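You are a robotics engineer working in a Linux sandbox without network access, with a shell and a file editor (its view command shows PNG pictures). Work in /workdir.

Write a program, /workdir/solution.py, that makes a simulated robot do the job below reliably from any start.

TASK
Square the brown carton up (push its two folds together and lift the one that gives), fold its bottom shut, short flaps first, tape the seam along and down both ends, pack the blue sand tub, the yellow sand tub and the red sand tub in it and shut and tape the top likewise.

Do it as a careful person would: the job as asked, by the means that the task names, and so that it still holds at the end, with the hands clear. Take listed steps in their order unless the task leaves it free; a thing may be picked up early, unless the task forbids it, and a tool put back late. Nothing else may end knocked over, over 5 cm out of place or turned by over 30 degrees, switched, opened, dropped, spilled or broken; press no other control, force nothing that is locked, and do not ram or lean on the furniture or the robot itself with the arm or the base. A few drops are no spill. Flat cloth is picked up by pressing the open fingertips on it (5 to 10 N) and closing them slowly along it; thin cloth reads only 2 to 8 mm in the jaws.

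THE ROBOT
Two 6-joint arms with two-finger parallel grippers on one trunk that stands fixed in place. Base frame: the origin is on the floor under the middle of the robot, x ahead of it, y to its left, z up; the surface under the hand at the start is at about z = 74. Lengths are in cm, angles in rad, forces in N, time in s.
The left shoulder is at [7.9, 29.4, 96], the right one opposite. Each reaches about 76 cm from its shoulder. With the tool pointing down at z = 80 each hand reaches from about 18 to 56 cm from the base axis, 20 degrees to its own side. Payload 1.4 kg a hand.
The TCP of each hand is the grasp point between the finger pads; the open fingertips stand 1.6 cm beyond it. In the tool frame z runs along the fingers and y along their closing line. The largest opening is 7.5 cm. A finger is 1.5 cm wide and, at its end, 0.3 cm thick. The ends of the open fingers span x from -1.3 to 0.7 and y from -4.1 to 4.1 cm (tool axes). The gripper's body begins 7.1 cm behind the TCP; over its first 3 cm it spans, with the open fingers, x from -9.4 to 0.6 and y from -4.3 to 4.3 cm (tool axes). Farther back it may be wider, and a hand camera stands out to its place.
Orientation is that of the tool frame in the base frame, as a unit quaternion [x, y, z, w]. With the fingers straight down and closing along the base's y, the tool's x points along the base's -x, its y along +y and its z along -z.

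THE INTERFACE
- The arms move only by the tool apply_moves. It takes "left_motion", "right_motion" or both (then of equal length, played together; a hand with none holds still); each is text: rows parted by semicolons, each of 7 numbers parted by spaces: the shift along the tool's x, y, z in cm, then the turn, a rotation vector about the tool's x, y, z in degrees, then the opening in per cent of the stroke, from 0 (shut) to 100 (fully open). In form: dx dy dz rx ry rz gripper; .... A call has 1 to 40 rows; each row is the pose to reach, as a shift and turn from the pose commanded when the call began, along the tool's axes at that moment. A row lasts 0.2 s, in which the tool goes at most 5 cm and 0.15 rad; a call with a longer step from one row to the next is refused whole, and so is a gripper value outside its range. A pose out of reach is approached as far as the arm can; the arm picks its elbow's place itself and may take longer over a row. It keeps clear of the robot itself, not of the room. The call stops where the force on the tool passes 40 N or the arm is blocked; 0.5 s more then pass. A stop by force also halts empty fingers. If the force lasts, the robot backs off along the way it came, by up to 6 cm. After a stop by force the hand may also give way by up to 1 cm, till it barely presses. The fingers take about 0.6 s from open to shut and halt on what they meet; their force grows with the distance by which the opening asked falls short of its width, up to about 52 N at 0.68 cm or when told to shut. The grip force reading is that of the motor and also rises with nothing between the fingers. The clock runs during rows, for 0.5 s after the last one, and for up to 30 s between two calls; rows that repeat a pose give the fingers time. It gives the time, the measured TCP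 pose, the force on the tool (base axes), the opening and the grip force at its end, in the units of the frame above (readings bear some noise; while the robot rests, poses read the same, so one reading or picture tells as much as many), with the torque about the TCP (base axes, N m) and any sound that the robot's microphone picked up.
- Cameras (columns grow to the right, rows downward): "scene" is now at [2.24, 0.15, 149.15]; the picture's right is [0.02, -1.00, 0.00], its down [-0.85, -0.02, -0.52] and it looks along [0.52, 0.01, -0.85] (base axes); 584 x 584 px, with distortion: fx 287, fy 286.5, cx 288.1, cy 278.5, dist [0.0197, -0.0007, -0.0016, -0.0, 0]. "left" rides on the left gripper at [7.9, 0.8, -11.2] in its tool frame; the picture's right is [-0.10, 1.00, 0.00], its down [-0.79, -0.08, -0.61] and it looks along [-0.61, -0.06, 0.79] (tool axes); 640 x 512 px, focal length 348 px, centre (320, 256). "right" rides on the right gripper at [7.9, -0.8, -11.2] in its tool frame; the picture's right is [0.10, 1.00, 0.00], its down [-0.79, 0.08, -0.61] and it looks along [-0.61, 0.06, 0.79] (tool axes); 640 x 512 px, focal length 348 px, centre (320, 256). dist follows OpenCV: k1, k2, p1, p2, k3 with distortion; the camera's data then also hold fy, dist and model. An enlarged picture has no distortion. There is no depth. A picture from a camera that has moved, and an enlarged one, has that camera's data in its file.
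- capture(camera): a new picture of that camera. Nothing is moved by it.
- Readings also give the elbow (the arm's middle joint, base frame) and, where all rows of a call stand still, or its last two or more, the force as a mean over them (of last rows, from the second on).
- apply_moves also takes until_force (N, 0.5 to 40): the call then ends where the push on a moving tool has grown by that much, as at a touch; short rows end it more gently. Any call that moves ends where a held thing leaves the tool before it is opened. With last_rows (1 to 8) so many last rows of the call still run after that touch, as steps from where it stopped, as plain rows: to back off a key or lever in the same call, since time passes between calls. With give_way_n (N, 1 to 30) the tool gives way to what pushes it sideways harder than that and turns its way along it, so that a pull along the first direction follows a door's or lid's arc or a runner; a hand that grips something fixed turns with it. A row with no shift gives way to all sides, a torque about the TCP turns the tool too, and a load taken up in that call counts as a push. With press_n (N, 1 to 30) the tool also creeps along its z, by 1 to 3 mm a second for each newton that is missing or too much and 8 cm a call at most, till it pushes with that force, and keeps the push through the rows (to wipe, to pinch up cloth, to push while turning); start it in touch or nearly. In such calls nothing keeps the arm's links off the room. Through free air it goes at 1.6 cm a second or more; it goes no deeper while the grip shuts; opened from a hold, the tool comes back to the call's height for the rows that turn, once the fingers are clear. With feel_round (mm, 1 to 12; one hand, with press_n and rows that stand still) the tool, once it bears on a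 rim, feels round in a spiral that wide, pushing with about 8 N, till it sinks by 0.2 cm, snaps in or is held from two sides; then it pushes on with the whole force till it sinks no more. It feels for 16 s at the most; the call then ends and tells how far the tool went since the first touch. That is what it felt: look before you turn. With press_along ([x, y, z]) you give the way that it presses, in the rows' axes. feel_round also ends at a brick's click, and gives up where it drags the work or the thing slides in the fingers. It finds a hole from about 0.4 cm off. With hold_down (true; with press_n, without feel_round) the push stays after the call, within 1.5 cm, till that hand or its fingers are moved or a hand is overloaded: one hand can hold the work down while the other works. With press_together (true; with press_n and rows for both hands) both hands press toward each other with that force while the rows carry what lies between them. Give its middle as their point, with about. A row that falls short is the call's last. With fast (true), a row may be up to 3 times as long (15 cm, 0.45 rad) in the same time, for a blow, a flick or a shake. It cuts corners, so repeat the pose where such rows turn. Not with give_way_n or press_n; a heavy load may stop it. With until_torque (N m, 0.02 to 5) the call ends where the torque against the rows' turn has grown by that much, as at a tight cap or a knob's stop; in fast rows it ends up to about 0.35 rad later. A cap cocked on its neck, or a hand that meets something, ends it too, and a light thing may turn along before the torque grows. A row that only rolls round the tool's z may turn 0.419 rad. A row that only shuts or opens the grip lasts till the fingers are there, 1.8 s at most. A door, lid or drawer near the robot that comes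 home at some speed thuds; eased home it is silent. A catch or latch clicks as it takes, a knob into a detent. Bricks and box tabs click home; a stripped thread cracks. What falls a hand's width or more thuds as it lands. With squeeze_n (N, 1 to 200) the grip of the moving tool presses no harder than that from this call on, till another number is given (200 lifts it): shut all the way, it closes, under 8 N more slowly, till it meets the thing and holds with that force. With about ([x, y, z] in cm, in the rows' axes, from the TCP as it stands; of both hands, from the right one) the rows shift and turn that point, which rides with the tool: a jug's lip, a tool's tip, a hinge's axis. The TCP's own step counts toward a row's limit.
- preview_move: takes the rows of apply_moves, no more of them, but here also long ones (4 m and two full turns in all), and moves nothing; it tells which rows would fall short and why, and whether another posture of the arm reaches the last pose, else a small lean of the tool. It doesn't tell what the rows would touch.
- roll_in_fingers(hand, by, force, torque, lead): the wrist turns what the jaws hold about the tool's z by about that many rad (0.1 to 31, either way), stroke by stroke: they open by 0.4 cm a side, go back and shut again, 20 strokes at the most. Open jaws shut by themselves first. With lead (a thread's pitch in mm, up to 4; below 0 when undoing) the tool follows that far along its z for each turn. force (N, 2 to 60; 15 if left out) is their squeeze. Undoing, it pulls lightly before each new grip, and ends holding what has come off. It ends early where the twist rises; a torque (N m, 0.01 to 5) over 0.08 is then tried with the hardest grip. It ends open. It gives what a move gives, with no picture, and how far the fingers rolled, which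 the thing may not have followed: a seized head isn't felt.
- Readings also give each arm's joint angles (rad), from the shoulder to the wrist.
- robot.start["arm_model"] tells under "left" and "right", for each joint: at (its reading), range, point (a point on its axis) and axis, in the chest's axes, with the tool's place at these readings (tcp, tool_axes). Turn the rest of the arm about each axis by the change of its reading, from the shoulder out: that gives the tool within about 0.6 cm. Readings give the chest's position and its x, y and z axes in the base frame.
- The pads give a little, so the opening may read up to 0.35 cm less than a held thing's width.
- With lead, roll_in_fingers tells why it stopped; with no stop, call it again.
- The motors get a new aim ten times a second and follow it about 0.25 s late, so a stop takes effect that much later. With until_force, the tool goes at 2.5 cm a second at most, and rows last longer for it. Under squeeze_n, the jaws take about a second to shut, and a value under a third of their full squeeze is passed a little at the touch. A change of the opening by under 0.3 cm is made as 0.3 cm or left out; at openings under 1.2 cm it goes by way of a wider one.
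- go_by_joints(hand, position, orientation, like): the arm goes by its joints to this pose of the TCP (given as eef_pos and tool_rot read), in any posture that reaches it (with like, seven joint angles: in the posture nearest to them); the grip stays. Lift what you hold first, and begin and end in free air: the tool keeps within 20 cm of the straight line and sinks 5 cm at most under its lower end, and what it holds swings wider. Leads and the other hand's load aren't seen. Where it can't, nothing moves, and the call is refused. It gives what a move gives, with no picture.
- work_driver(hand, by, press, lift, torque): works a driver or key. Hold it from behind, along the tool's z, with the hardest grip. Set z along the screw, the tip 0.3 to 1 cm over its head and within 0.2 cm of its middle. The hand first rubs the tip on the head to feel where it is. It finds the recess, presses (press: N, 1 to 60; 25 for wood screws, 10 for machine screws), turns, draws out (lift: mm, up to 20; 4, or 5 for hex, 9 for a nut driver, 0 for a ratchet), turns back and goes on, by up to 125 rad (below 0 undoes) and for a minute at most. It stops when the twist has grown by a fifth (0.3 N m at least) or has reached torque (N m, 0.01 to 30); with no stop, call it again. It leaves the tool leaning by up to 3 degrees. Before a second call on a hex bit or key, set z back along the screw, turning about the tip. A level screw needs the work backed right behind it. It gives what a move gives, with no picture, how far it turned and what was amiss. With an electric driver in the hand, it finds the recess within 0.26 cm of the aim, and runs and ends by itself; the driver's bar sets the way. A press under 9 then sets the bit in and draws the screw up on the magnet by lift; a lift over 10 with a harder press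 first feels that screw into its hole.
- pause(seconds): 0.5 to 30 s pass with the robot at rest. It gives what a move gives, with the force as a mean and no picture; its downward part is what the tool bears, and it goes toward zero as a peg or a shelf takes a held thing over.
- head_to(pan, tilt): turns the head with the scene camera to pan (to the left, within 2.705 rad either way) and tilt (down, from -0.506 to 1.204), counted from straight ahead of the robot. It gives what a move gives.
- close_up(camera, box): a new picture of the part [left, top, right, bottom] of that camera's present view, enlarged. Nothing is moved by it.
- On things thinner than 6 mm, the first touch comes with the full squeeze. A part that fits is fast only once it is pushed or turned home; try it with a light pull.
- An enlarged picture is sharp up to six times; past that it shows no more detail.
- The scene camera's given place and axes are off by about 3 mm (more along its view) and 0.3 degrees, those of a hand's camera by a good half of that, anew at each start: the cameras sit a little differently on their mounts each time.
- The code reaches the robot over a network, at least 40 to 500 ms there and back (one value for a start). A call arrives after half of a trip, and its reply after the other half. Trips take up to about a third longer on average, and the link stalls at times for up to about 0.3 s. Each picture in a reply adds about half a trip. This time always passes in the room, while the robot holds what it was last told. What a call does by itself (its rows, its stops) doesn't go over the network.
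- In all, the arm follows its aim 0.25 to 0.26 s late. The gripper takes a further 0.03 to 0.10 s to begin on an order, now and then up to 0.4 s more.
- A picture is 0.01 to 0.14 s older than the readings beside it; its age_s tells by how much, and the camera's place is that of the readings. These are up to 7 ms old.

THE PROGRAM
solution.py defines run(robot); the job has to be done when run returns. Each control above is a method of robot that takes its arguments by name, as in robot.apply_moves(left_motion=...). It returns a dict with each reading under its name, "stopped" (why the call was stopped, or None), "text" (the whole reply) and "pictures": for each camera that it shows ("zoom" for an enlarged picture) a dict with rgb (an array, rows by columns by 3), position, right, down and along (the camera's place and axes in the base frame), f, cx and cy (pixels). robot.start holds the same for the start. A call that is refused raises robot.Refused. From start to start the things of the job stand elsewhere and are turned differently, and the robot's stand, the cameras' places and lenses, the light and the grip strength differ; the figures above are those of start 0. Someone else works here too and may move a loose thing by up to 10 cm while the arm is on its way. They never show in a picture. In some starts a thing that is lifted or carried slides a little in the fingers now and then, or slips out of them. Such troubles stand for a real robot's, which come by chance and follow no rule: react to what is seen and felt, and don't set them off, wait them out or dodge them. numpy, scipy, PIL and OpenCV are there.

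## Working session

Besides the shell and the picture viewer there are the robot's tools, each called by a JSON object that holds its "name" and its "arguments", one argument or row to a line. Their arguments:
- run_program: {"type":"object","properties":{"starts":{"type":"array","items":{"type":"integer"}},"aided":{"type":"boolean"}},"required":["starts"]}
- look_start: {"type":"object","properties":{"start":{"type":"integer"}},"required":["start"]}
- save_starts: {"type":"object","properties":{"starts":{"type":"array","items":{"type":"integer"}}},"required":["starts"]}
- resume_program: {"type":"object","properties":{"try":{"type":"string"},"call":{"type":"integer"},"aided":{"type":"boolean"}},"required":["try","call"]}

Start 0 reads:
time: 0.0
left_eef_pos: [34.61, 18.85, 95.27]
left_tool_rot: [-0.001, 1.0, 0.0, -0.003]
left_ft_force: [-0.8, -0.4, 1.0]
left_wrist_torque: [0.0, 0.0, -0.03]
left_width: 7.5
left_grip_force: 0.0
left_joint angles: [0.325, 0.302, 0.0, 1.587, 1.258, 1.569, 0.326]
left_elbow: [15.31, 26.89, 121.19]
right_eef_pos: [31.99, -9.42, 95.26]
right_tool_rot: [0.0, 1.0, 0.002, -0.001]
right_ft_force: [0.2, 0.2, -0.5]
right_wrist_torque: [-0.02, 0.0, 0.0]
right_width: 7.5
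right_grip_force: 0.1
right_joint angles: [0.593, 0.367, 0.0, 1.497, 1.276, 1.567, 0.595]
right_elbow: [15.47, -23.6, 120.59]
chest position: [-0.0, 0.01, 96.02]
chest axes: [[1.0, 0.0, 0.0], [0.0, 1.0, 0.0], [0.0, 0.0, 1.0]]
head pan, tilt: [0.023, 1.019]
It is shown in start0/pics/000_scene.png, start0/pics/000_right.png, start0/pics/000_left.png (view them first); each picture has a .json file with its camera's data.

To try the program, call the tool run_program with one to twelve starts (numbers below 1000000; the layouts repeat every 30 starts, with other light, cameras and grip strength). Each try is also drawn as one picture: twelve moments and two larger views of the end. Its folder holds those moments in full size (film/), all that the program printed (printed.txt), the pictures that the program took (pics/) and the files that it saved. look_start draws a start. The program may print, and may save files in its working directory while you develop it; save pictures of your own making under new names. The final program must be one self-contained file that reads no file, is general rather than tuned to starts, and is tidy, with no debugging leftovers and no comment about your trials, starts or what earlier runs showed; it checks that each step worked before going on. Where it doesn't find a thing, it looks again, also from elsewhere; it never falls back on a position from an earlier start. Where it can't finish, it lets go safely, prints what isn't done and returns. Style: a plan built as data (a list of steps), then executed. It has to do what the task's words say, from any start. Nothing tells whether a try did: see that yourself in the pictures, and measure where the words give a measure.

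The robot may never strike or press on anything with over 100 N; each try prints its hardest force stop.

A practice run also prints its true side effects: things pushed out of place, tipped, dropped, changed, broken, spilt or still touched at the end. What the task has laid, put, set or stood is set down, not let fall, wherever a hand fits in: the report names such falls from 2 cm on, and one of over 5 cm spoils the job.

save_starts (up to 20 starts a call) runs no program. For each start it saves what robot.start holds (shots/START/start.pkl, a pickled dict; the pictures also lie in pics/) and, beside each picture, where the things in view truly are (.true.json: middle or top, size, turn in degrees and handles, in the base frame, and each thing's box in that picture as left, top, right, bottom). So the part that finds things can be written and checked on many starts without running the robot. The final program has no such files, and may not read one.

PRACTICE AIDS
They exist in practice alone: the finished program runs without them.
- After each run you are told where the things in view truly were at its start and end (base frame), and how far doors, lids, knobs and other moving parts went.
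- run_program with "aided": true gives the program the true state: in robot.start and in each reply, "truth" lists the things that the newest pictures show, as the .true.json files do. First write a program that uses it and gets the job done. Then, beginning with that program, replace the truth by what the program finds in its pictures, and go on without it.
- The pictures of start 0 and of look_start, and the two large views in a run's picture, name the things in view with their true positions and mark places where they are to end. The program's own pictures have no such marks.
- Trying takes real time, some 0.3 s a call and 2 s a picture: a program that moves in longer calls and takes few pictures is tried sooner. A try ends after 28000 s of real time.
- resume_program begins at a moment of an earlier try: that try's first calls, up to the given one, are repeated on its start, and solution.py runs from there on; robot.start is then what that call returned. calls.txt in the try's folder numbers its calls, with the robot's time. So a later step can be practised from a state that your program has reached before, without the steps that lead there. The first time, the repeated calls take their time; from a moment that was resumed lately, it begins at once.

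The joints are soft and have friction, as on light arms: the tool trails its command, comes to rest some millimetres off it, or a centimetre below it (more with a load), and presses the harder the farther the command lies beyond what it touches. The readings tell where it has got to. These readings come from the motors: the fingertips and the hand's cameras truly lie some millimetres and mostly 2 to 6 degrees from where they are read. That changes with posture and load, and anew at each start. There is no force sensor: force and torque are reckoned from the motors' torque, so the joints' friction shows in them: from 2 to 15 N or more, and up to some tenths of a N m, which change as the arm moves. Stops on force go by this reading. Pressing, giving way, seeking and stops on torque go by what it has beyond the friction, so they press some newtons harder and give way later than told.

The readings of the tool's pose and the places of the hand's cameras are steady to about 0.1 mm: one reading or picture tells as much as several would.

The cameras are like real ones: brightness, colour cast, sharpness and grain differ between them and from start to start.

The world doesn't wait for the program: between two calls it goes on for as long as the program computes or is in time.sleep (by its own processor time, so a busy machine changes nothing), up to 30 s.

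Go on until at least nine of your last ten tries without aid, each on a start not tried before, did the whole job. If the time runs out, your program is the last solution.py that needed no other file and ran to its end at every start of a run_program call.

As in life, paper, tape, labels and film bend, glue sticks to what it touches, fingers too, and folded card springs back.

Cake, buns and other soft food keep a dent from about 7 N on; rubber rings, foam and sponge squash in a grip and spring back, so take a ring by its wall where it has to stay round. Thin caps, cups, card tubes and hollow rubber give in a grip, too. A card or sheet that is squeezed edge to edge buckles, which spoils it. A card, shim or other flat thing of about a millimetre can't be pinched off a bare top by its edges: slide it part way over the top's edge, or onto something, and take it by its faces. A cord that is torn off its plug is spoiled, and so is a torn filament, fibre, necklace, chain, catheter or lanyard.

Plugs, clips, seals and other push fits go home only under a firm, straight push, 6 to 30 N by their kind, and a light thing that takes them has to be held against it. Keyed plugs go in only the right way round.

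```bash
cd /workdir; ls -la . start0 start0/pics; cat start0/pics/*.json; nproc; free -g; python3 -V; pip list 2>/dev/null
```

```text
.:
total 16
drwxr-xr-x  4 agent agent 4096 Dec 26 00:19 .
drwxr-xr-x 22 root  root  4096 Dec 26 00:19 ..
drwxr-xr-x  2 agent agent 4096 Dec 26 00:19 pics
drwxr-xr-x  3 agent agent 4096 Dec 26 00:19 start0

start0:
total 12
drwxr-xr-x 3 agent agent 4096 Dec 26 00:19 .
drwxr-xr-x 4 agent agent 4096 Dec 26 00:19 ..
drwxr-xr-x 2 agent agent 4096 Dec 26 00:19 pics

start0/pics:
total 1340
drwxr-xr-x 2 agent agent   4096 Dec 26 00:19 .
drwxr-xr-x 3 agent agent   4096 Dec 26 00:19 ..
-rw-r--r-- 1 agent agent    197 Jan  1  1970 000_left.json
-rw-r--r-- 1 agent agent 449183 Jan  1  1970 000_left.png
-rw-r--r-- 1 agent agent    197 Jan  1  1970 000_right.json
-rw-r--r-- 1 agent agent 461722 Jan  1  1970 000_right.png
-rw-r--r-- 1 agent agent    271 Jan  1  1970 000_scene.json
-rw-r--r-- 1 agent agent 436265 Jan  1  1970 000_scene.png
{"position": [26.88, 19.72, 106.57], "right": [0.096, 0.9954, -0.0011], "down": [0.7906, -0.0755, 0.6077], "along": [0.6048, -0.0592, -0.7942], "f": 348.0, "cx": 320.0, "cy": 256.0, "age_s": 0.043}{"position": [24.08, -10.19, 106.41], "right": [-0.0967, 0.9953, 0.0029], "down": [0.7877, 0.0747, 0.6115], "along": [0.6084, 0.0614, -0.7912], "f": 348.0, "cx": 320.0, "cy": 256.0, "age_s": 0.047}{"position": [2.24, 0.15, 149.15], "right": [0.0222, -0.9998, 0.0], "down": [-0.8516, -0.0189, -0.5238], "along": [0.5237, 0.0116, -0.8518], "f": 287.0, "cx": 288.1, "cy": 278.5, "fy": 286.5, "dist": [0.0197, -0.0007, -0.0016, -0.0, 0], "model": "radial", "age_s": 0.022}2
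               total        used        free      shared  buff/cache   available
Mem:               3           0           3           0           0           3
Swap:              0           0           0
Python 3.13.15
```

View /workdir/start0/pics/000_scene.png

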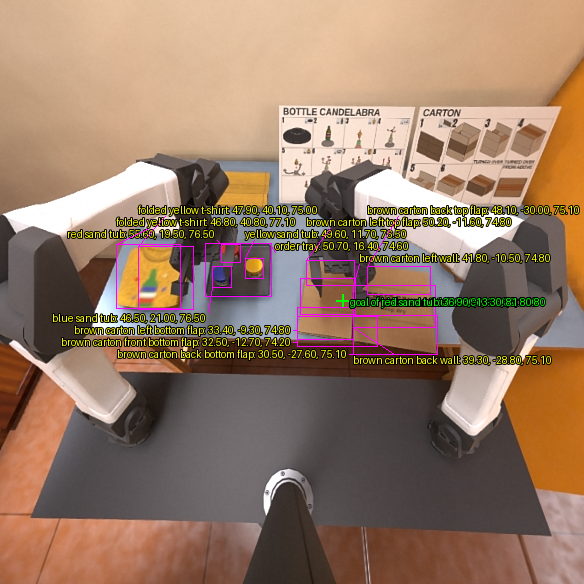

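View /workdir/start0/pics/000_right.png

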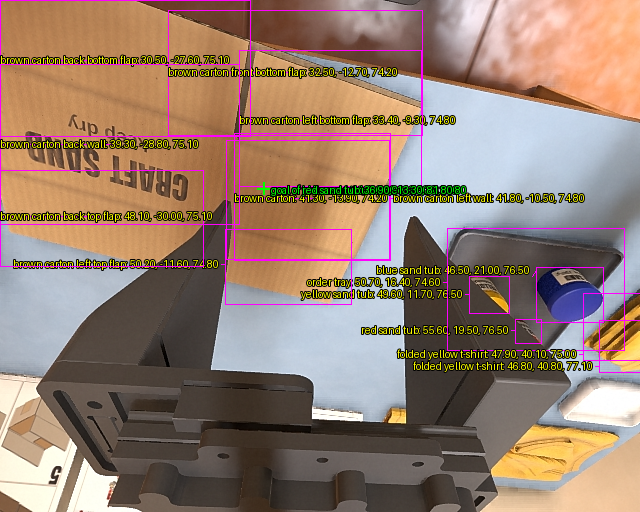

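View /workdir/start0/pics/000_left.png

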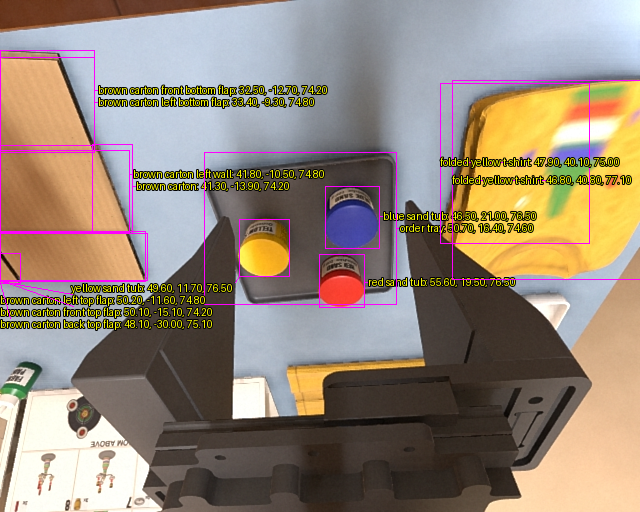

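{"name": "save_starts", "arguments": {
  "starts": [0,1,2,3,4,5,6,7,8,9,10,11,12,13,14,15,16,17,18,19]
}}

```text
shots/0: start.pkl, pics/000_scene.true.json, pics/000_right.true.json, pics/000_left.true.json
shots/1: start.pkl, pics/000_scene.true.json, pics/000_right.true.json, pics/000_left.true.json
shots/2: start.pkl, pics/000_scene.true.json, pics/000_right.true.json, pics/000_left.true.json
shots/3: start.pkl, pics/000_scene.true.json, pics/000_right.true.json, pics/000_left.true.json
shots/4: start.pkl, pics/000_scene.true.json, pics/000_right.true.json, pics/000_left.true.json
shots/5: start.pkl, pics/000_scene.true.json, pics/000_right.true.json, pics/000_left.true.json
shots/6: start.pkl, pics/000_scene.true.json, pics/000_right.true.json, pics/000_left.true.json
shots/7: start.pkl, pics/000_scene.true.json, pics/000_right.true.json, pics/000_left.true.json
shots/8: start.pkl, pics/000_scene.true.json, pics/000_right.true.json, pics/000_left.true.json
shots/9: start.pkl, pics/000_scene.true.json, pics/000_right.true.json, pics/000_left.true.json
shots/10: start.pkl, pics/000_scene.true.json, pics/000_right.true.json, pics/000_left.true.json
shots/11: start.pkl, pics/000_scene.true.json, pics/000_right.true.json, pics/000_left.true.json
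shots/12: start.pkl, pics/000_scene.true.json, pics/000_right.true.json, pics/000_left.true.json
shots/13: start.pkl, pics/000_scene.true.json, pics/000_right.true.json, pics/000_left.true.json
shots/14: start.pkl, pics/000_scene.true.json, pics/000_right.true.json, pics/000_left.true.json
shots/15: start.pkl, pics/000_scene.true.json, pics/000_right.true.json, pics/000_left.true.json
shots/16: start.pkl, pics/000_scene.true.json, pics/000_right.true.json, pics/000_left.true.json
shots/17: start.pkl, pics/000_scene.true.json, pics/000_right.true.json, pics/000_left.true.json
shots/18: start.pkl, pics/000_scene.true.json, pics/000_right.true.json, pics/000_left.true.json
shots/19: start.pkl, pics/000_scene.true.json, pics/000_right.true.json, pics/000_left.true.json
```

{"name": "look_start", "arguments": {
  "start": 1
}}

```text
time: 0.0
left_eef_pos: [34.76, 49.86, 95.25]
left_tool_rot: [0.0, 1.0, 0.006, 0.001]
left_ft_force: [-0.2, -0.1, 0.7]
left_wrist_torque: [0.02, -0.02, 0.02]
left_width: 7.5
left_grip_force: 0.0
left_joint angles: [-0.536, 0.442, 0.0, 1.393, 1.3, 1.58, -0.534]
left_elbow: [17.41, 36.8, 119.9]
right_eef_pos: [34.27, -19.22, 95.26]
right_tool_rot: [-0.001, 1.0, 0.0, -0.006]
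right_ft_force: [-0.7, -0.3, 0.1]
right_wrist_torque: [0.01, 0.01, -0.02]
right_width: 7.5
right_grip_force: 0.0
right_joint angles: [0.318, 0.29, 0.0, 1.604, 1.26, 1.567, 0.316]
right_elbow: [15.11, -26.98, 121.3]
chest position: [0.0, 0.0, 95.99]
chest axes: [[1.0, 0.0, 0.0], [0.0, 1.0, 0.0], [0.0, 0.0, 1.0]]
head pan, tilt: [-0.325, 1.08]
pictures: runs/002_start1/pics/000_scene.png, runs/002_start1/pics/000_right.png, runs/002_start1/pics/000_left.png
```

```bash
cd /workdir; ls -R shots/0; python3 -c "
import json
for c in ['scene']:
    d=json.load(open('shots/0/pics/000_%s.true.json'%c))
    for x in (d if isinstance(d,list) else d.items()): print(x)
import pickle
s=pickle.load(open('shots/0/start.pkl','rb'))
for k,v in s.items():
    if k!='pictures': print(k,':',v)
    else:
        for c,p in v.items(): print(c,{a:(b if a!='rgb' else b.shape) for a,b in p.items()})
"
```

```text
shots/0:
pics
start.pkl

shots/0/pics:
000_left.json
000_left.png
000_left.true.json
000_right.json
000_right.png
000_right.true.json
000_scene.json
000_scene.png
000_scene.true.json
('time_s', 0.0)
('things', [{'name': 'brown carton', 'centre': [41.3, -13.9, 74.2], 'size': [22.0, 10.1, 0.4], 'yaw': -98.0, 'tilt': 0, 'foot_top_z': [74.0, 74.3]}, {'name': 'blue sand tub', 'centre': [46.5, 21.0, 76.5], 'size': [5.2, 5.2, 4.2], 'yaw': -107.0, 'tilt': 0, 'foot_top_z': [74.4, 78.6], 'box': [212, 266, 231, 287]}, {'name': 'brown carton inside', 'top': [36.9, -13.3, 81.8], 'size': [20.8, 13.8], 'yaw': -98.0}, {'name': 'yellow sand tub', 'centre': [49.6, 11.7, 76.5], 'size': [5.2, 5.2, 4.2], 'yaw': -69.0, 'tilt': 0, 'foot_top_z': [74.4, 78.6], 'box': [245, 258, 263, 278]}, {'name': 'red sand tub', 'centre': [55.6, 19.5, 76.5], 'size': [5.2, 5.2, 4.2], 'yaw': -100.0, 'tilt': 0, 'foot_top_z': [74.4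, 78.6], 'box': [221, 244, 240, 262]}, {'name': 'brown carton left bottom flap', 'centre': [33.4, -9.3, 74.8], 'handles': [[30.1, -11.3, 74.9]], 'moves': 'turns', 'axis': [-0.13, -0.99, 0.03], 'pivot': [37.2, -9.8, 74.8], 'now': 0.0, 'shut_open': [90.0, 0.0], 'box': [297, 307, 353, 339]}, {'name': 'brown carton front bottom flap', 'centre': [32.5, -12.7, 74.2], 'handles': [[30.1, -8.8, 74.2]], 'moves': 'turns', 'axis': [0.13, 0.99, 0.0], 'pivot': [36.3, -13.3, 74.2], 'now': 0.0, 'shut_open': [90.0, 0.0], 'box': [297, 316, 377, 346]}, {'name': 'brown carton left wall', 'centre': [41.8, -10.5, 74.8], 'moves': 'turns', 'axis': [-0.99, 0.13, 0.0], 'pivot': [40.8, -17.9, 74.9], 'now': 2.0, 'shut_open': [90.0, 0.0], 'box': [300, 278, 355, 314]}, {'name': 'order tray', 'centre': [50.7, 16.4, 74.6], 'size': [19.0, 19.0, 1.2], 'yaw': -88.0, 'tilt': 0, 'foot_top_z': [74.0, 75.2], 'box': [205, 243, 271, 296]}, {'name': 'brown carton back bottom flap', 'centre': [30.5, -27.6, 75.1], 'handles': [[27.1, -30.7, 75.1]], 'moves': 'turns', 'axis': [-0.13, -0.99, 0.0], 'pivot': [34.3, -28.1, 75.1], 'now': 0.0, 'shut_open': [90.0, 0.0], 'box': [353, 315, 437, 354]}, {'name': 'brown carton left top flap', 'centre': [50.2, -11.6, 74.8], 'handles': [[53.2, -12.0, 74.8]], 'moves': 'turns', 'axis': [0.13, 0.99, -0.03], 'pivot': [46.4, -11.1, 74.8], 'now': 0.0, 'shut_open': [90.0, 0.0], 'box': [306, 260, 354, 285]}, {'name': 'brown carton front top flap', 'centre': [50.1, -15.1, 74.2], 'handles': [[53.1, -15.5, 74.2]], 'moves': 'turns', 'axis': [-0.13, -0.99, 0.0], 'pivot': [46.4, -14.6, 74.2], 'now': 0.0, 'shut_open': [90.0, 0.0]}, {'name': 'brown carton back wall', 'centre': [39.3, -28.8, 75.1], 'moves': 'turns', 'axis': [-0.99, 0.13, 0.0], 'pivot': [37.8, -39.7, 74.9], 'now': 178.0, 'shut_open':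 [90.0, 0.0], 'box': [353, 285, 435, 327]}, {'name': 'folded yellow t-shirt', 'centre': [46.8, 40.8, 77.1], 'size': [18.9, 22.9, 2.1], 'yaw': -89.0, 'tilt': 0, 'foot_top_z': [76.1, 78.2], 'box': [116, 244, 180, 308]}, {'name': 'folded yellow t-shirt', 'centre': [47.9, 40.1, 75.0], 'size': [18.9, 22.9, 2.1], 'yaw': -91.0, 'tilt': 0, 'foot_top_z': [73.8, 76.2], 'box': [138, 246, 193, 309]}, {'name': 'brown carton back top flap', 'centre': [48.1, -30.0, 75.1], 'handles': [[51.1, -30.4, 75.1]], 'moves': 'turns', 'axis': [0.13, 0.99, 0.0], 'pivot': [44.3, -29.5, 75.1], 'now': 0.0, 'shut_open': [90.0, 0.0], 'box': [367, 266, 430, 294]}])
stopped : None
text : time: 0.0
left_eef_pos: [34.61, 18.85, 95.27]
left_tool_rot: [-0.001, 1.0, 0.0, -0.003]
left_ft_force: [-0.8, -0.4, 1.0]
left_wrist_torque: [0.0, 0.0, -0.03]
left_width: 7.5
left_grip_force: 0.0
left_joint angles: [0.325, 0.302, 0.0, 1.587, 1.258, 1.569, 0.326]
left_elbow: [15.31, 26.89, 121.19]
right_eef_pos: [31.99, -9.42, 95.26]
right_tool_rot: [0.0, 1.0, 0.002, -0.001]
right_ft_force: [0.2, 0.2, -0.5]
right_wrist_torque: [-0.02, 0.0, 0.0]
right_width: 7.5
right_grip_force: 0.1
right_joint angles: [0.593, 0.367, 0.0, 1.497, 1.276, 1.567, 0.595]
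right_elbow: [15.47, -23.6, 120.59]
chest position: [-0.0, 0.01, 96.02]
chest axes: [[1.0, 0.0, 0.0], [0.0, 1.0, 0.0], [0.0, 0.0, 1.0]]
head pan, tilt: [0.023, 1.019]
time : 0.0
left_eef_pos : [34.61, 18.85, 95.27]
left_tool_rot : [-0.001, 1.0, 0.0, -0.003]
left_ft_force : [-0.8, -0.4, 1.0]
left_wrist_torque : [0.0, 0.0, -0.03]
left_width : 7.5
left_grip_force : 0.0
left_joint angles : [0.325, 0.302, 0.0, 1.587, 1.258, 1.569, 0.326]
left_elbow : [15.31, 26.89, 121.19]
right_eef_pos : [31.99, -9.42, 95.26]
right_tool_rot : [0.0, 1.0, 0.002, -0.001]
right_ft_force : [0.2, 0.2, -0.5]
right_wrist_torque : [-0.02, 0.0, 0.0]
right_width : 7.5
right_grip_force : 0.1
right_joint angles : [0.593, 0.367, 0.0, 1.497, 1.276, 1.567, 0.595]
right_elbow : [15.47, -23.6, 120.59]
chest position : [-0.0, 0.01, 96.02]
chest axes : [[1.0, 0.0, 0.0], [0.0, 1.0, 0.0], [0.0, 0.0, 1.0]]
head pan, tilt : [0.023, 1.019]
scene {'position': array([  2.24,   0.15, 149.15]), 'right': array([ 0.0222, -0.9998,  0.    ]), 'down': array([-0.8516, -0.0189, -0.5238]), 'along': array([ 0.5237,  0.0116, -0.8518]), 'f': 287.0, 'cx': 288.1, 'cy': 278.5, 'fy': 286.5, 'dist': array([ 0.0197, -0.0007, -0.0016, -0.    ,  0.    ]), 'model': 'radial', 'age_s': 0.022, 'rgb': (584, 584, 3)}
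right {'position': array([ 24.08, -10.19, 106.41]), 'right': array([-0.0967,  0.9953,  0.0029]), 'down': array([0.7877, 0.0747, 0.6115]), 'along': array([ 0.6084,  0.0614, -0.7912]), 'f': 348.0, 'cx': 320.0, 'cy': 256.0, 'age_s': 0.047, 'rgb': (512, 640, 3)}
left {'position': array([ 26.88,  19.72, 106.57]), 'right': array([ 0.096 ,  0.9954, -0.0011]), 'down': array([ 0.7906, -0.0755,  0.6077]), 'along': array([ 0.6048, -0.0592, -0.7942]), 'f': 348.0, 'cx': 320.0, 'cy': 256.0, 'age_s': 0.043, 'rgb': (512, 640, 3)}
arm_model : {'left': {'at': [0.32498, 0.30177, 0.0, 1.58598, 1.25926, 1.56957, 0.32655], 'range': [[-2.58309, 3.01942], [-1.53589, 2.05949], [0.0, 0.0], [0.03491, 3.05433], [-1.53589, 1.53589], [0.03491, 3.10669], [-2.05949, 2.05949]], 'point': [[6.0, 30.0, -4.09], [7.89, 29.36, 0.0], [7.89, 29.36, 0.0], [15.33, 26.85, 25.21], [39.16, 18.82, 23.27], [42.87, 17.58, 15.85], [39.11, 18.84, 12.34]], 'axis': [[0.0, 0.0, -1.0], [0.3194, 0.9476, 0.0], [0.0, 0.0, 0.0], [0.3194, 0.9476, 0.0], [0.3194, 0.9476, 0.0], [0.9476, -0.3193, -0.0055], [0.0055, -0.0006, 1.0]], 'slides': [False, False, False, False, False, False, False], 'tcp': [34.63, 18.84, -0.74], 'tool_axes': [[-1.0, -0.0014, 0.0055], [-0.0014, 1.0, 0.0006], [-0.0055, 0.0006, -1.0]]}, 'right': {'at': [0.59376, 0.36722, 0.0, 1.49767, 1.27531, 1.56678, 0.59446], 'range': [[-2.58309, 3.01942], [-1.53589, 2.05949], [0.0, 0.0], [0.03491, 3.05433], [-1.53589, 1.53589], [0.03491, 3.10669], [-2.05949, 2.05949]], 'point': [[6.0, -30.0, -4.09], [7.66, -28.88, 0.0], [7.66, -28.88, 0.0], [15.51, -23.58, 24.64], [36.39, -9.48, 23.28], [39.67, -7.27, 15.89], [36.39, -9.47, 12.35]], 'axis': [[0.0, 0.0, 1.0], [-0.5595, 0.8288, 0.0], [0.0, 0.0, 0.0], [-0.5595, 0.8288, 0.0], [-0.5595, 0.8288, 0.0], [-0.8288, -0.5595, -0.0015],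 [-0.001, 0.0042, -1.0]], 'slides': [False, False, False, False, False, False, False], 'tcp': [31.98, -9.41, -0.74], 'tool_axes': [[-1.0, 0.0007, 0.001], [0.0007, 1.0, 0.0042], [-0.001, 0.0042, -1.0]]}}
```

View /workdir/runs/002_start1/pics/000_scene.png

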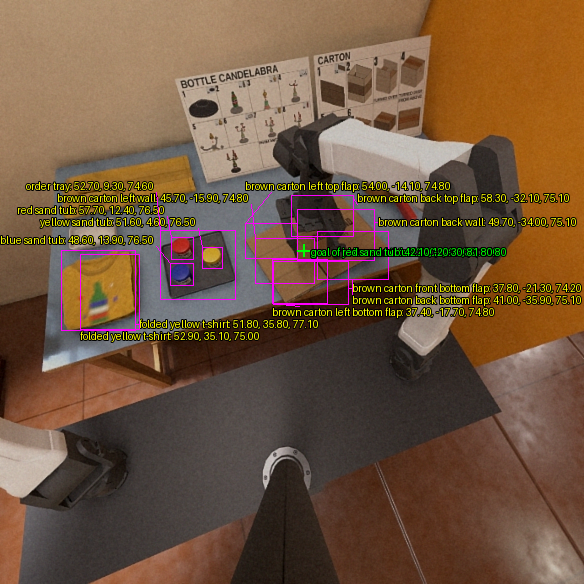

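{"name": "save_starts", "arguments": {
  "starts": [20,21,22,23,24,25,26,27,28,29]
}}

```text
shots/20: start.pkl, pics/000_scene.true.json, pics/000_right.true.json, pics/000_left.true.json
shots/21: start.pkl, pics/000_scene.true.json, pics/000_right.true.json, pics/000_left.true.json
shots/22: start.pkl, pics/000_scene.true.json, pics/000_right.true.json, pics/000_left.true.json
shots/23: start.pkl, pics/000_scene.true.json, pics/000_right.true.json, pics/000_left.true.json
shots/24: start.pkl, pics/000_scene.true.json, pics/000_right.true.json, pics/000_left.true.json
shots/25: start.pkl, pics/000_scene.true.json, pics/000_right.true.json, pics/000_left.true.json
shots/26: start.pkl, pics/000_scene.true.json, pics/000_right.true.json, pics/000_left.true.json
shots/27: start.pkl, pics/000_scene.true.json, pics/000_right.true.json, pics/000_left.true.json
shots/28: start.pkl, pics/000_scene.true.json, pics/000_right.true.json, pics/000_left.true.json
shots/29: start.pkl, pics/000_scene.true.json, pics/000_right.true.json, pics/000_left.true.json
```

```bash
cd /workdir; mkdir -p dev tmp; cat > dev/mont.py <<'E'
import sys
from PIL import Image, ImageDraw
def mont(files,out,cols=3,w=None,labels=None):
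    ims=[Image.open(f).convert('RGB') if isinstance(f,str) else f for f in files]
    if w: ims=[i.resize((w,int(i.height*w/i.width)),Image.LANCZOS) for i in ims]
    W=max(i.width for i in ims);H=max(i.height for i in ims)
    rows=(len(ims)+cols-1)//cols
    o=Image.new('RGB',(W*cols,H*rows))
    for k,i in enumerate(ims):
        o.paste(i,((k%cols)*W,(k//cols)*H))
        t=labels[k] if labels else (files[k][-40:] if isinstance(files[k],str) else str(k))
        d=ImageDraw.Draw(o); d.rectangle([(k%cols)*W,(k//cols)*H,(k%cols)*W+6*len(t)+4,(k//cols)*H+12],fill=(0,0,0)); d.text(((k%cols)*W+2,(k//cols)*H),t,fill=(255,255,0))
    o.save(out)
if __name__=='__main__':
    mont(sys.argv[4:],sys.argv[1],int(sys.argv[2]),int(sys.argv[3]) or None)
E
python3 dev/mont.py tmp/m.png 4 480 $(for i in 0 1 2 3 4 5 6 7 8 9 10 11; do echo shots/$i/pics/000_scene.png; done)
```

```text
(no output)
```

View /workdir/tmp/m.png

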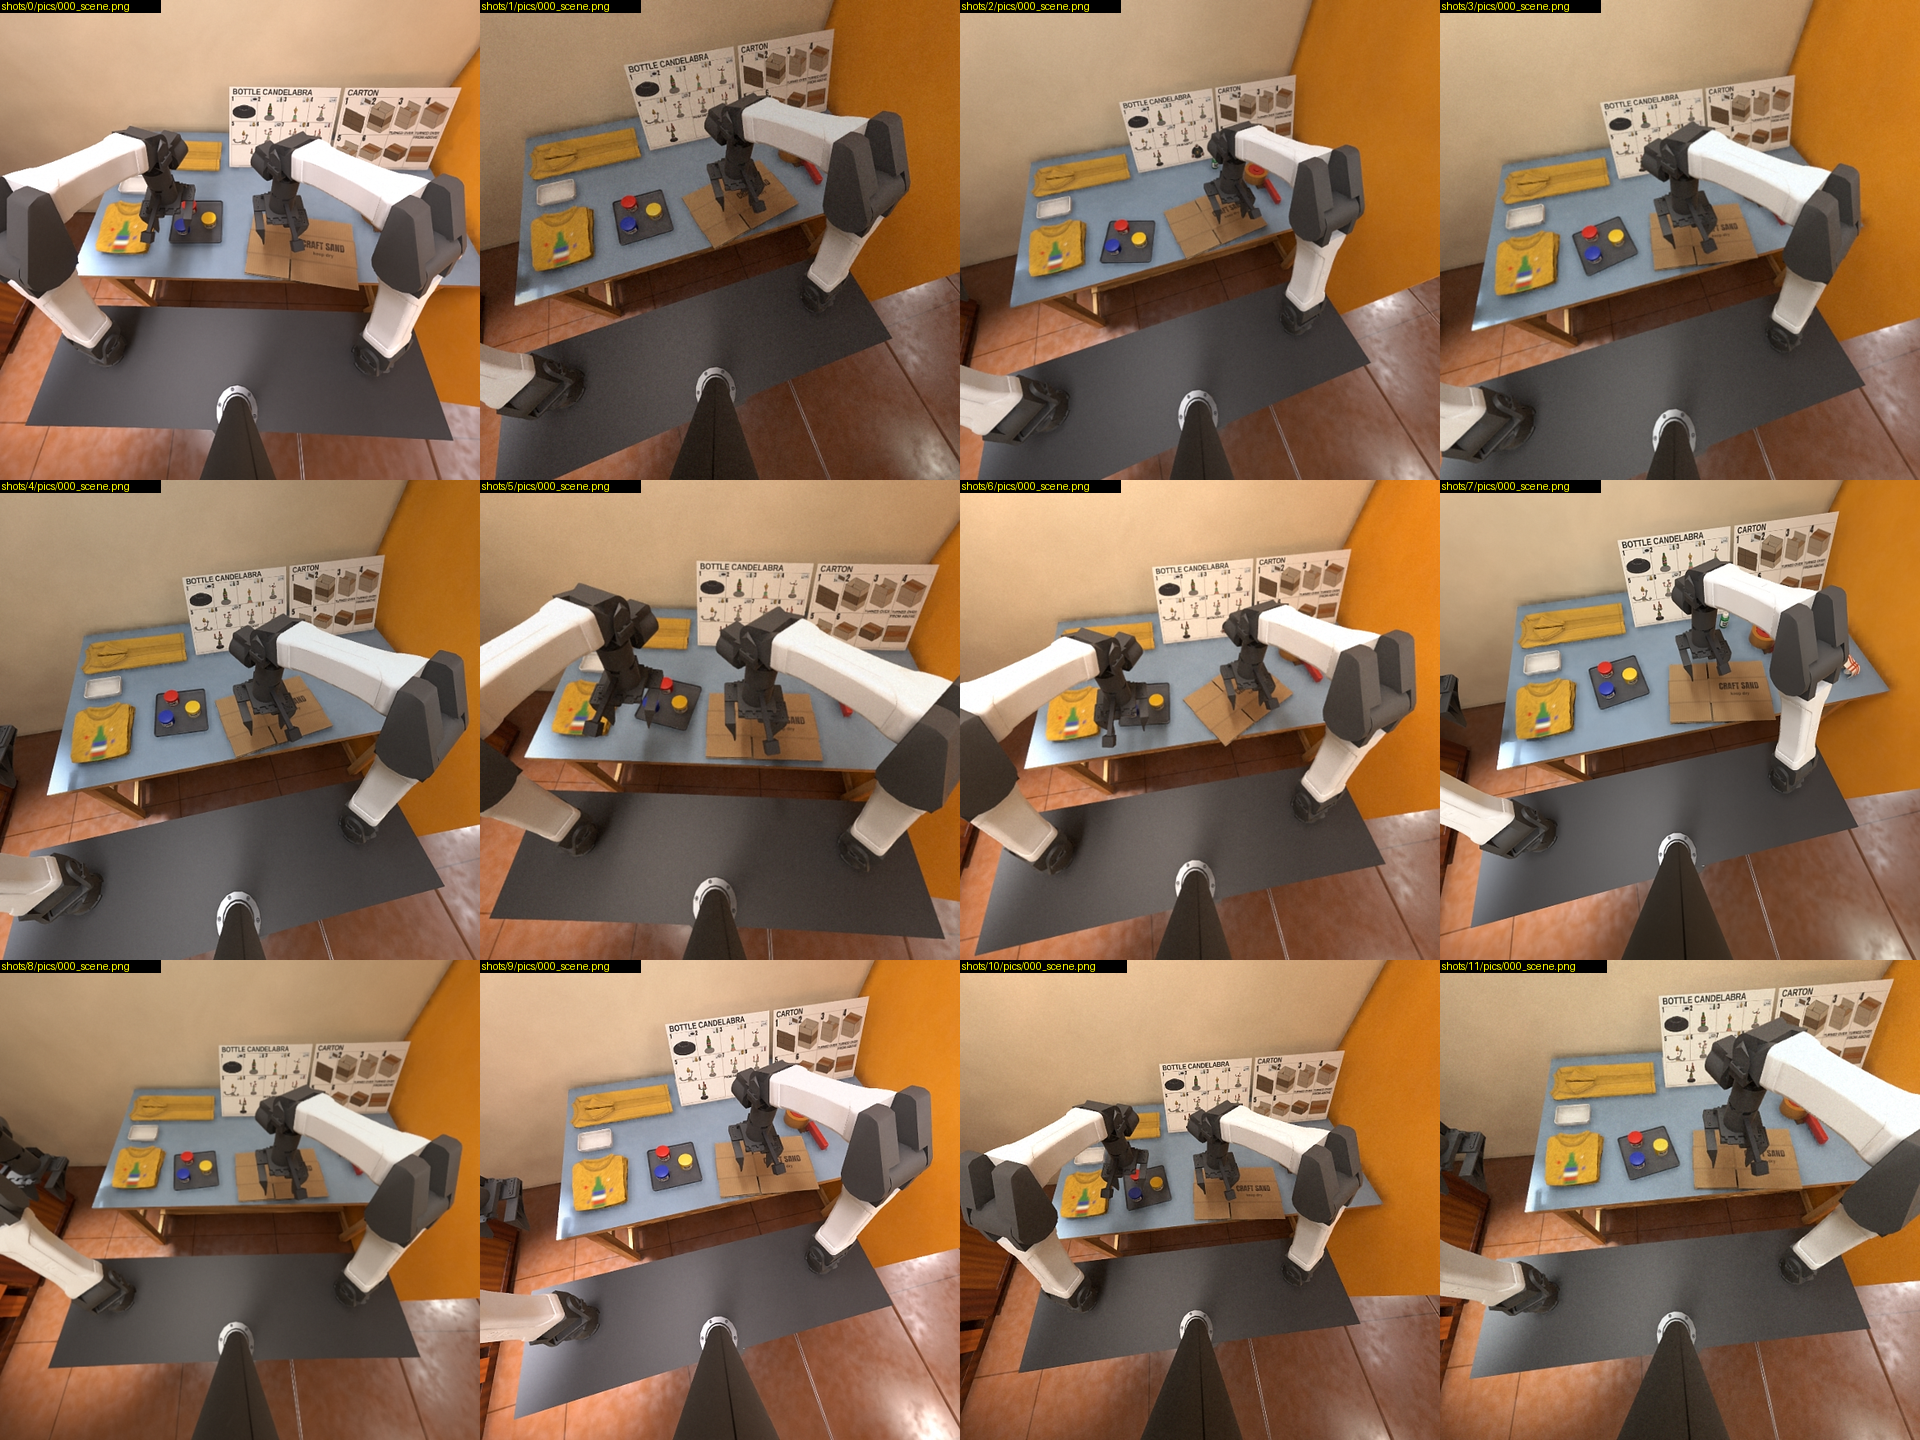

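```bash
cd /workdir; python3 -c "
import json,pickle
names={}
for s in range(30):
    T={}
    for c in ['scene','left','right']:
        d=json.load(open('shots/%d/pics/000_%s.true.json'%(s,c)))
        for t in d['things']: T[t['name']]=t; names[t['name']]=names.get(t['name'],0)+1
    c=T.get('brown carton',{}); tr=T.get('order tray',{})
    st=pickle.load(open('shots/%d/start.pkl'%s,'rb'))
    print(s,c.get('centre'),c.get('size'),c.get('yaw'),'tray',tr.get('centre'),tr.get('yaw'),T.get('brown carton inside',{}).get('size'),[ (n,t.get('centre'),t.get('size'),t.get('yaw')) for n,t in T.items() if 'tape' in n], st['chest position'])
print(names)
"
```

```text
0 [41.3, -13.9, 74.2] [22.0, 10.1, 0.4] -98.0 tray [50.7, 16.4, 74.6] -88.0 [20.8, 13.8] [] [-0.0, 0.01, 96.02]
1 [46.4, -19.4, 74.2] [22.0, 10.1, 0.4] -78.0 tray [52.7, 9.3, 74.6] -89.0 [20.8, 13.8] [] [0.0, 0.0, 95.99]
2 None None None tray [52.2, 10.2, 74.6] -107.0 [20.8, 13.8] [] [0.01, 0.01, 96.02]
3 None None None tray [52.3, 10.4, 74.6] -77.0 [20.8, 13.8] [] [0.0, -0.02, 96.0]
4 [47.2, -16.1, 74.2] [22.0, 10.1, 0.4] -82.0 tray [55.6, 9.1, 74.6] -93.0 [20.8, 13.8] [] [0.02, -0.01, 96.0]
5 [42.8, -6.4, 74.2] [22.0, 10.1, 0.4] -90.0 tray [50.6, 18.4, 74.6] -104.0 [20.8, 13.8] [] [0.01, -0.02, 95.99]
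6 [46.3, -19.6, 74.2] [22.0, 10.1, 0.4] -61.0 tray [52.5, 10.4, 74.6] -95.0 [20.8, 13.8] [] [0.0, 0.01, 95.99]
7 None None None tray [53.5, 10.3, 74.6] -80.0 [20.8, 13.8] [] [0.0, 0.01, 96.0]
8 None None None tray None None [20.8, 13.8] [] [0.0, 0.0, 96.01]
9 [46.4, -23.1, 74.2] [22.0, 10.1, 0.4] -98.0 tray [53.5, 3.7, 74.6] -89.0 [20.8, 13.8] [] [0.0, 0.0, 96.0]
10 [41.4, -14.9, 74.2] [22.0, 10.1, 0.4] -96.0 tray [47.9, 16.3, 74.6] -81.0 [20.8, 13.8] [] [-0.0, -0.01, 96.01]
11 None None None tray [52.7, 4.6, 74.6] -77.0 [20.8, 13.8] [] [0.0, -0.01, 96.0]
12 [44.4, -15.5, 74.2] [22.0, 10.1, 0.4] -103.0 tray [47.7, 15.7, 74.6] -85.0 [20.8, 13.8] [] [-0.01, 0.01, 96.0]
13 None None None tray [53.0, 10.0, 74.6] -76.0 [20.8, 13.8] [] [0.0, 0.01, 96.0]
14 None None None tray [53.5, -1.0, 74.6] -90.0 [20.8, 13.8] [('red tape gun', [56.0, -64.0, 76.9], [30.7, 12.5, 5.8], 5.0)] [0.01, -0.01, 96.0]
15 [47.5, -21.6, 74.2] [22.0, 10.1, 0.4] -70.0 tray [52.8, 4.6, 74.6] -92.0 [20.8, 13.8] [] [-0.01, -0.0, 96.01]
16 None None None tray [52.9, 8.6, 74.6] -107.0 [20.8, 13.8] [] [-0.01, 0.0, 96.0]
17 None None None tray [55.2, 4.0, 74.6] -69.0 [20.8, 13.8] [] [0.0, -0.0, 96.0]
18 None None None tray [51.7, 10.6, 74.6] -80.0 [20.8, 13.8] [] [0.01, 0.0, 96.0]
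19 [51.3, -14.9, 74.2] [22.0, 10.1, 0.4] -86.0 tray [57.3, 13.2, 74.6] -101.0 [20.8, 13.8] [] [0.04, -0.01, 96.02]
20 [52.1, -20.2, 74.2] [22.0, 10.1, 0.4] -73.0 tray [53.8, 8.7, 74.6] -91.0 [20.8, 13.8] [] [-0.02, -0.01, 96.0]
21 [47.1, -15.4, 74.2] [22.0, 10.1, 0.4] -92.0 tray [50.5, 10.2, 74.6] -97.0 [20.8, 13.8] [] [-0.0, -0.01, 96.0]
22 [47.8, -11.4, 74.2] [22.0, 10.1, 0.4] -76.0 tray [50.7, 13.3, 74.6] -92.0 [20.8, 13.8] [] [-0.01, 0.0, 96.02]
23 [41.4, -25.7, 74.2] [22.0, 10.1, 0.4] -85.0 tray [52.8, -0.2, 74.6] -94.0 [20.8, 13.8] [] [0.01, -0.0, 96.0]
24 [48.6, -16.9, 74.2] [22.0, 10.1, 0.4] -94.0 tray [53.6, 8.7, 74.6] -84.0 [20.8, 13.8] [] [0.0, 0.01, 95.99]
25 [46.5, -6.0, 74.2] [22.0, 10.1, 0.4] -90.0 tray [48.5, 19.0, 74.6] -90.0 [20.8, 13.8] [] [-0.02, -0.01, 96.0]
26 None None None tray [53.6, 8.7, 74.6] -103.0 [20.8, 13.8] [] [0.01, -0.0, 96.0]
27 [51.5, -7.3, 74.2] [22.0, 10.1, 0.4] -89.0 tray [52.8, 19.9, 74.6] -111.0 [20.8, 13.8] [] [-0.02, -0.0, 96.0]
28 [51.5, -16.0, 74.2] [22.0, 10.1, 0.4] -90.0 tray [53.5, 9.0, 74.6] -90.0 [20.8, 13.8] [] [-0.01, -0.01, 96.0]
29 [51.5, -16.0, 74.2] [22.0, 10.1, 0.4] -90.0 tray [53.5, 9.0, 74.6] -90.0 [20.8, 13.8] [] [-0.0, 0.03, 96.02]
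{'brown carton': 57, 'blue sand tub': 90, 'brown carton inside': 90, 'yellow sand tub': 90, 'red sand tub': 90, 'brown carton left bottom flap': 90, 'brown carton front bottom flap': 90, 'brown carton left wall': 90, 'order tray': 87, 'brown carton back bottom flap': 90, 'brown carton left top flap': 90, 'brown carton front top flap': 87, 'brown carton back wall': 90, 'folded yellow t-shirt': 177, 'brown carton back top flap': 87, 'white dish': 9, 'red tape gun': 3}
```

```bash
cd /workdir; cat > dev/base.py <<'E'
import numpy as np, math
from scipy.spatial.transform import Rotation as Rot, Slerp
from PIL import Image
def down(yaw=0):
    return Rot.from_euler('z',yaw,degrees=True)*Rot.from_quat([0,1,0,0])
E
cat > solution.py <<'E'
import numpy as np, math
from scipy.spatial.transform import Rotation as Rot, Slerp
from PIL import Image
def down(yaw=0):
    return Rot.from_euler('z',yaw,degrees=True)*Rot.from_quat([0,1,0,0])
class B:
    def __init__(s,robot):
        s.r=robot; s.last=robot.start
        s.cmd={h:(np.array(robot.start[h+'_eef_pos']),Rot.from_quat(robot.start[h+'_tool_rot'])) for h in ('left','right')}
    def go(s,h,p,R,g=100,**k):
        p0,R0=s.cmd[h]; p=np.array(p,float)
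        rv=(R0.inv()*R).as_rotvec()
        n=max(1,int(math.ceil(max(np.linalg.norm(p-p0)/4,np.linalg.norm(rv)/0.13))))
        rows=[]
        for i in range(1,n+1):
            d=R0.inv().apply((p-p0)*i/n); r=np.degrees(rv*i/n)
            rows.append(' '.join('%.3f'%v for v in [*d,*r,g]))
        s.last=s.r.apply_moves(**{h+'_motion':';'.join(rows)},**k)
        s.cmd[h]=(p,R)
        print(s.last['text']); print(list(s.last.keys()), list(s.last.get('pictures',{}).keys()))
        return s.last
def run(robot):
    b=B(robot)
    print([x for x in dir(robot) if not x.startswith('_')])
    b.go('left',[25,45,105],down(20))
    b.go('right',[22,-15,108],down(20))
    r=robot.head_to(pan=-0.45,tilt=0.8); print(r['text'])
    b.go('right',[20,-50,105],down(-60))
    r=robot.capture(camera='scene'); print(r['text'])
    pic=r['pictures']['scene']
    def proj(P):
        d=np.array(P)-pic['position']
        return pic['cx']+pic['f']*d@pic['right']/(d@pic['along']),pic['cy']+pic['f']*d@pic['down']/(d@pic['along'])
    for P,w in (([85,-50,92],80),([85,-50,92],50),([56,-55,76],55),([45,-28,74],80)):
        u,v=proj(P)
        r=robot.close_up(camera='scene',box=[int(u-w),int(v-w),int(u+w),int(v+w)]); print(r['text'])
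    b.go('right',[45,-52,100],down(0))
    robot.capture(camera='right')
    b.go('right',[55,-52,92],down(0))
    robot.capture(camera='right')
    b.go('right',[50,-60,92],down(-90))
    robot.capture(camera='right')
    b.go('right',[50,-45,92],down(70))
    robot.capture(camera='right')
E
```

```text
(no output)
```

{"name": "run_program", "arguments": {
  "starts": [0],
  "aided": true
}}

```text
start 0: the program ran to its end; ended at 22 s after 17 calls; force stops 0; side effects: none; picture: runs/004_start0/film.png
truly, at the start (base frame, cm): brown carton middle [41.3, -13.9, 74.2], turned -98.0 degrees; blue sand tub middle [46.5, 21.0, 76.5], turned -107.0 degrees; brown carton inside top [36.9, -13.3, 81.8], turned -98.0 degrees; yellow sand tub middle [49.6, 11.7, 76.5], turned -69.0 degrees; red sand tub middle [55.6, 19.5, 76.5], turned -100.0 degrees; brown carton left bottom flap middle [33.4, -9.3, 74.8], turned to 0.0 degrees (shut 90.0, open 0.0); brown carton front bottom flap middle [32.5, -12.7, 74.2], turned to 0.0 degrees (shut 90.0, open 0.0); brown carton left wall middle [41.8, -10.5, 74.8], turned to 2.0 degrees (shut 90.0, open 0.0); order tray middle [50.7, 16.4, 74.6], turned -88.0 degrees; brown carton back bottom flap middle [30.5, -27.6, 75.1], turned to 0.0 degrees (shut 90.0, open 0.0); brown carton left top flap middle [50.2, -11.6, 74.8], turned to 0.0 degrees (shut 90.0, open 0.0); brown carton front top flap middle [50.1, -15.1, 74.2], turned to 0.0 degrees (shut 90.0, open 0.0); brown carton back wall middle [39.3, -28.8, 75.1], turned to 178.0 degrees (shut 90.0, open 0.0); folded yellow t-shirt middle [46.8, 40.8, 77.1], turned -89.0 degrees; folded yellow t-shirt middle [47.9, 40.1, 75.0], turned -91.0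 degrees; brown carton back top flap middle [48.1, -30.0, 75.1], turned to 0.0 degrees (shut 90.0, open 0.0)
truly, at the end (base frame, cm): brown carton middle [41.3, -13.9, 74.2], turned -98.0 degrees; blue sand tub middle [46.5, 21.0, 76.5], turned -107.0 degrees; brown carton inside top [36.9, -13.3, 81.8], turned -98.0 degrees; yellow sand tub middle [49.6, 11.7, 76.5], turned -69.0 degrees; red sand tub middle [55.6, 19.5, 76.5], turned -100.0 degrees; brown carton right wall middle [38.8, -32.3, 74.4], turned to 2.0 degrees (shut 90.0, open 0.0); red tape gun middle [51.3, -51.8, 76.9], turned -8.0 degrees; brown carton right top flap middle [47.3, -33.4, 74.4], turned to -0.0 degrees (shut 90.0, open 0.0); brown carton back wall middle [39.3, -28.8, 75.1], turned to 178.0 degrees (shut 90.0, open 0.0); brown carton back top flap middle [48.1, -30.0, 75.1], turned to 0.0 degrees (shut 90.0, open 0.0); brown carton right bottom flap middle [30.4, -31.1, 74.4], turned to -0.0 degrees (shut 90.0, open 0.0); brown carton back bottom flap middle [30.5, -27.6, 75.1], turned to 0.0 degrees (shut 90.0, open 0.0); tea towel middle [47.7, -68.9, 76.1], its own corners [[36.5, -69.5, 74.1], [45.6, -73.7, 74.1], [60.5, -71.2, 74.1], [46.2, -71.6, 79.9]], 20% lying open; folded yellow t-shirt middle [46.8, 40.8, 77.1], turned -89.0 degrees; folded yellow t-shirt middle [47.9, 40.1, 75.0], turned -91.0 degrees; brown carton front top flap middle [50.1, -15.1, 74.2], turned to 0.0 degrees (shut 90.0, open 0.0)
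truly, parts that move: brown carton left bottom flap turns from 90 (shut) to 0 (open) degrees: 0 at the start, 0 to 0 on the way, 0 at the end; brown carton front bottom flap turns from 90 (shut) to 0 (open) degrees: 0 at the start, 0 to 0 on the way, 0 at the end; brown carton left wall turns from 90 (shut) to 0 (open) degrees: 2 at the start, 2 to 2 on the way, 2 at the end; brown carton back bottom flap turns from 90 (shut) to 0 (open) degrees: 0 at the start, 0 to 0 on the way, 0 at the end; brown carton left top flap turns from 90 (shut) to 0 (open) degrees: 0 at the start, 0 to 0 on the way, 0 at the end; brown carton front top flap turns from 90 (shut) to 0 (open) degrees: 0 at the start, 0 to 0 on the way, 0 at the end; brown carton back wall turns from 90 (shut) to 0 (open) degrees: 178 at the start, 178 to 178 on the way, 178 at the end; brown carton back top flap turns from 90 (shut) to 0 (open) degrees: 0 at the start, 0 to 0 on the way, 0 at the end
 'truth', 'pictures'] []
time: 16.1
left_eef_pos: [26.89, 41.27, 103.38]
left_tool_rot: [-0.146, 0.989, 0.003, 0.001]
left_ft_force: [-0.6, -1.2, -1.0]
left_wrist_torque: [0.02, -0.02, 0.02]
left_width: 7.5
left_grip_force: 0.1
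left_joint angles: [-0.461, 0.047, 0.0, 1.562, 1.527, 1.576, -0.168]
left_elbow: [8.9, 31.42, 122.39]
right_eef_pos: [36.95, -59.16, 93.38]
right_tool_rot: [0.777, 0.63, 0.002, 0.002]
right_ft_force: [-6.0, 5.1, -3.1]
right_wrist_torque: [0.0, -0.05, 0.04]
right_width: 7.5
right_grip_force: 0.1
right_joint angles: [-0.841, 0.735, 0.0, 1.002, 1.4, 1.567, 0.937]
right_elbow: [19.09, -44.7, 115.59]
right joints allow a turn about the tool's z of: [1.047, -3.142]
chest position: [-0.0, 0.01, 96.02]
chest axes: [[1.0, 0.0, 0.0], [0.0, 1.0, 0.0], [0.0, 0.0, 1.0]]
head pan, tilt: [-0.45, 0.799]
['stopped', 'text', 'time', 'left_eef_pos', 'left_tool_rot', 'left_ft_force', 'left_wrist_torque', 'left_width', 'left_grip_force', 'left_joint angles', 'left_elbow', 'right_eef_pos', 'right_tool_rot', 'right_ft_force', 'right_wrist_torque', 'right_width', 'right_grip_force', 'right_joint angles', 'right_elbow', "right joints allow a turn about the tool's z of", 'chest position', 'chest axes', 'head pan, tilt', 'truth', 'pictures'] []
time: 21.4
left_eef_pos: [26.88, 41.29, 103.39]
left_tool_rot: [-0.146, 0.989, 0.003, 0.001]
left_ft_force: [0.0, -1.0, -0.9]
left_wrist_torque: [0.04, -0.02, 0.03]
left_width: 7.5
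left_grip_force: 0.1
left_joint angles: [-0.461, 0.047, 0.0, 1.562, 1.527, 1.576, -0.168]
left_elbow: [8.9, 31.42, 122.39]
right_eef_pos: [40.08, -44.57, 93.5]
right_tool_rot: [-0.484, 0.875, -0.002, 0.003]
right_ft_force: [-5.3, 1.0, -2.5]
right_wrist_torque: [-0.01, 0.0, -0.06]
right_width: 7.5
right_grip_force: 0.1
right_joint angles: [-0.29, 0.419, 0.0, 1.496, 1.22, 1.569, -1.3]
right_elbow: [18.21, -33.58, 120.1]
right joints allow a turn about the tool's z of: [3.491, -0.698]
chest position: [-0.0, 0.01, 96.02]
chest axes: [[1.0, 0.0, 0.0], [0.0, 1.0, 0.0], [0.0, 0.0, 1.0]]
head pan, tilt: [-0.45, 0.799]
['stopped', 'text', 'time', 'left_eef_pos', 'left_tool_rot', 'left_ft_force', 'left_wrist_torque', 'left_width', 'left_grip_force', 'left_joint angles', 'left_elbow', 'right_eef_pos', 'right_tool_rot', 'right_ft_force', 'right_wrist_torque', 'right_width', 'right_grip_force', 'right_joint angles', 'right_elbow', "right joints allow a turn about the tool's z of", 'chest position', 'chest axes', 'head pan, tilt', 'truth', 'pictures'] []
```

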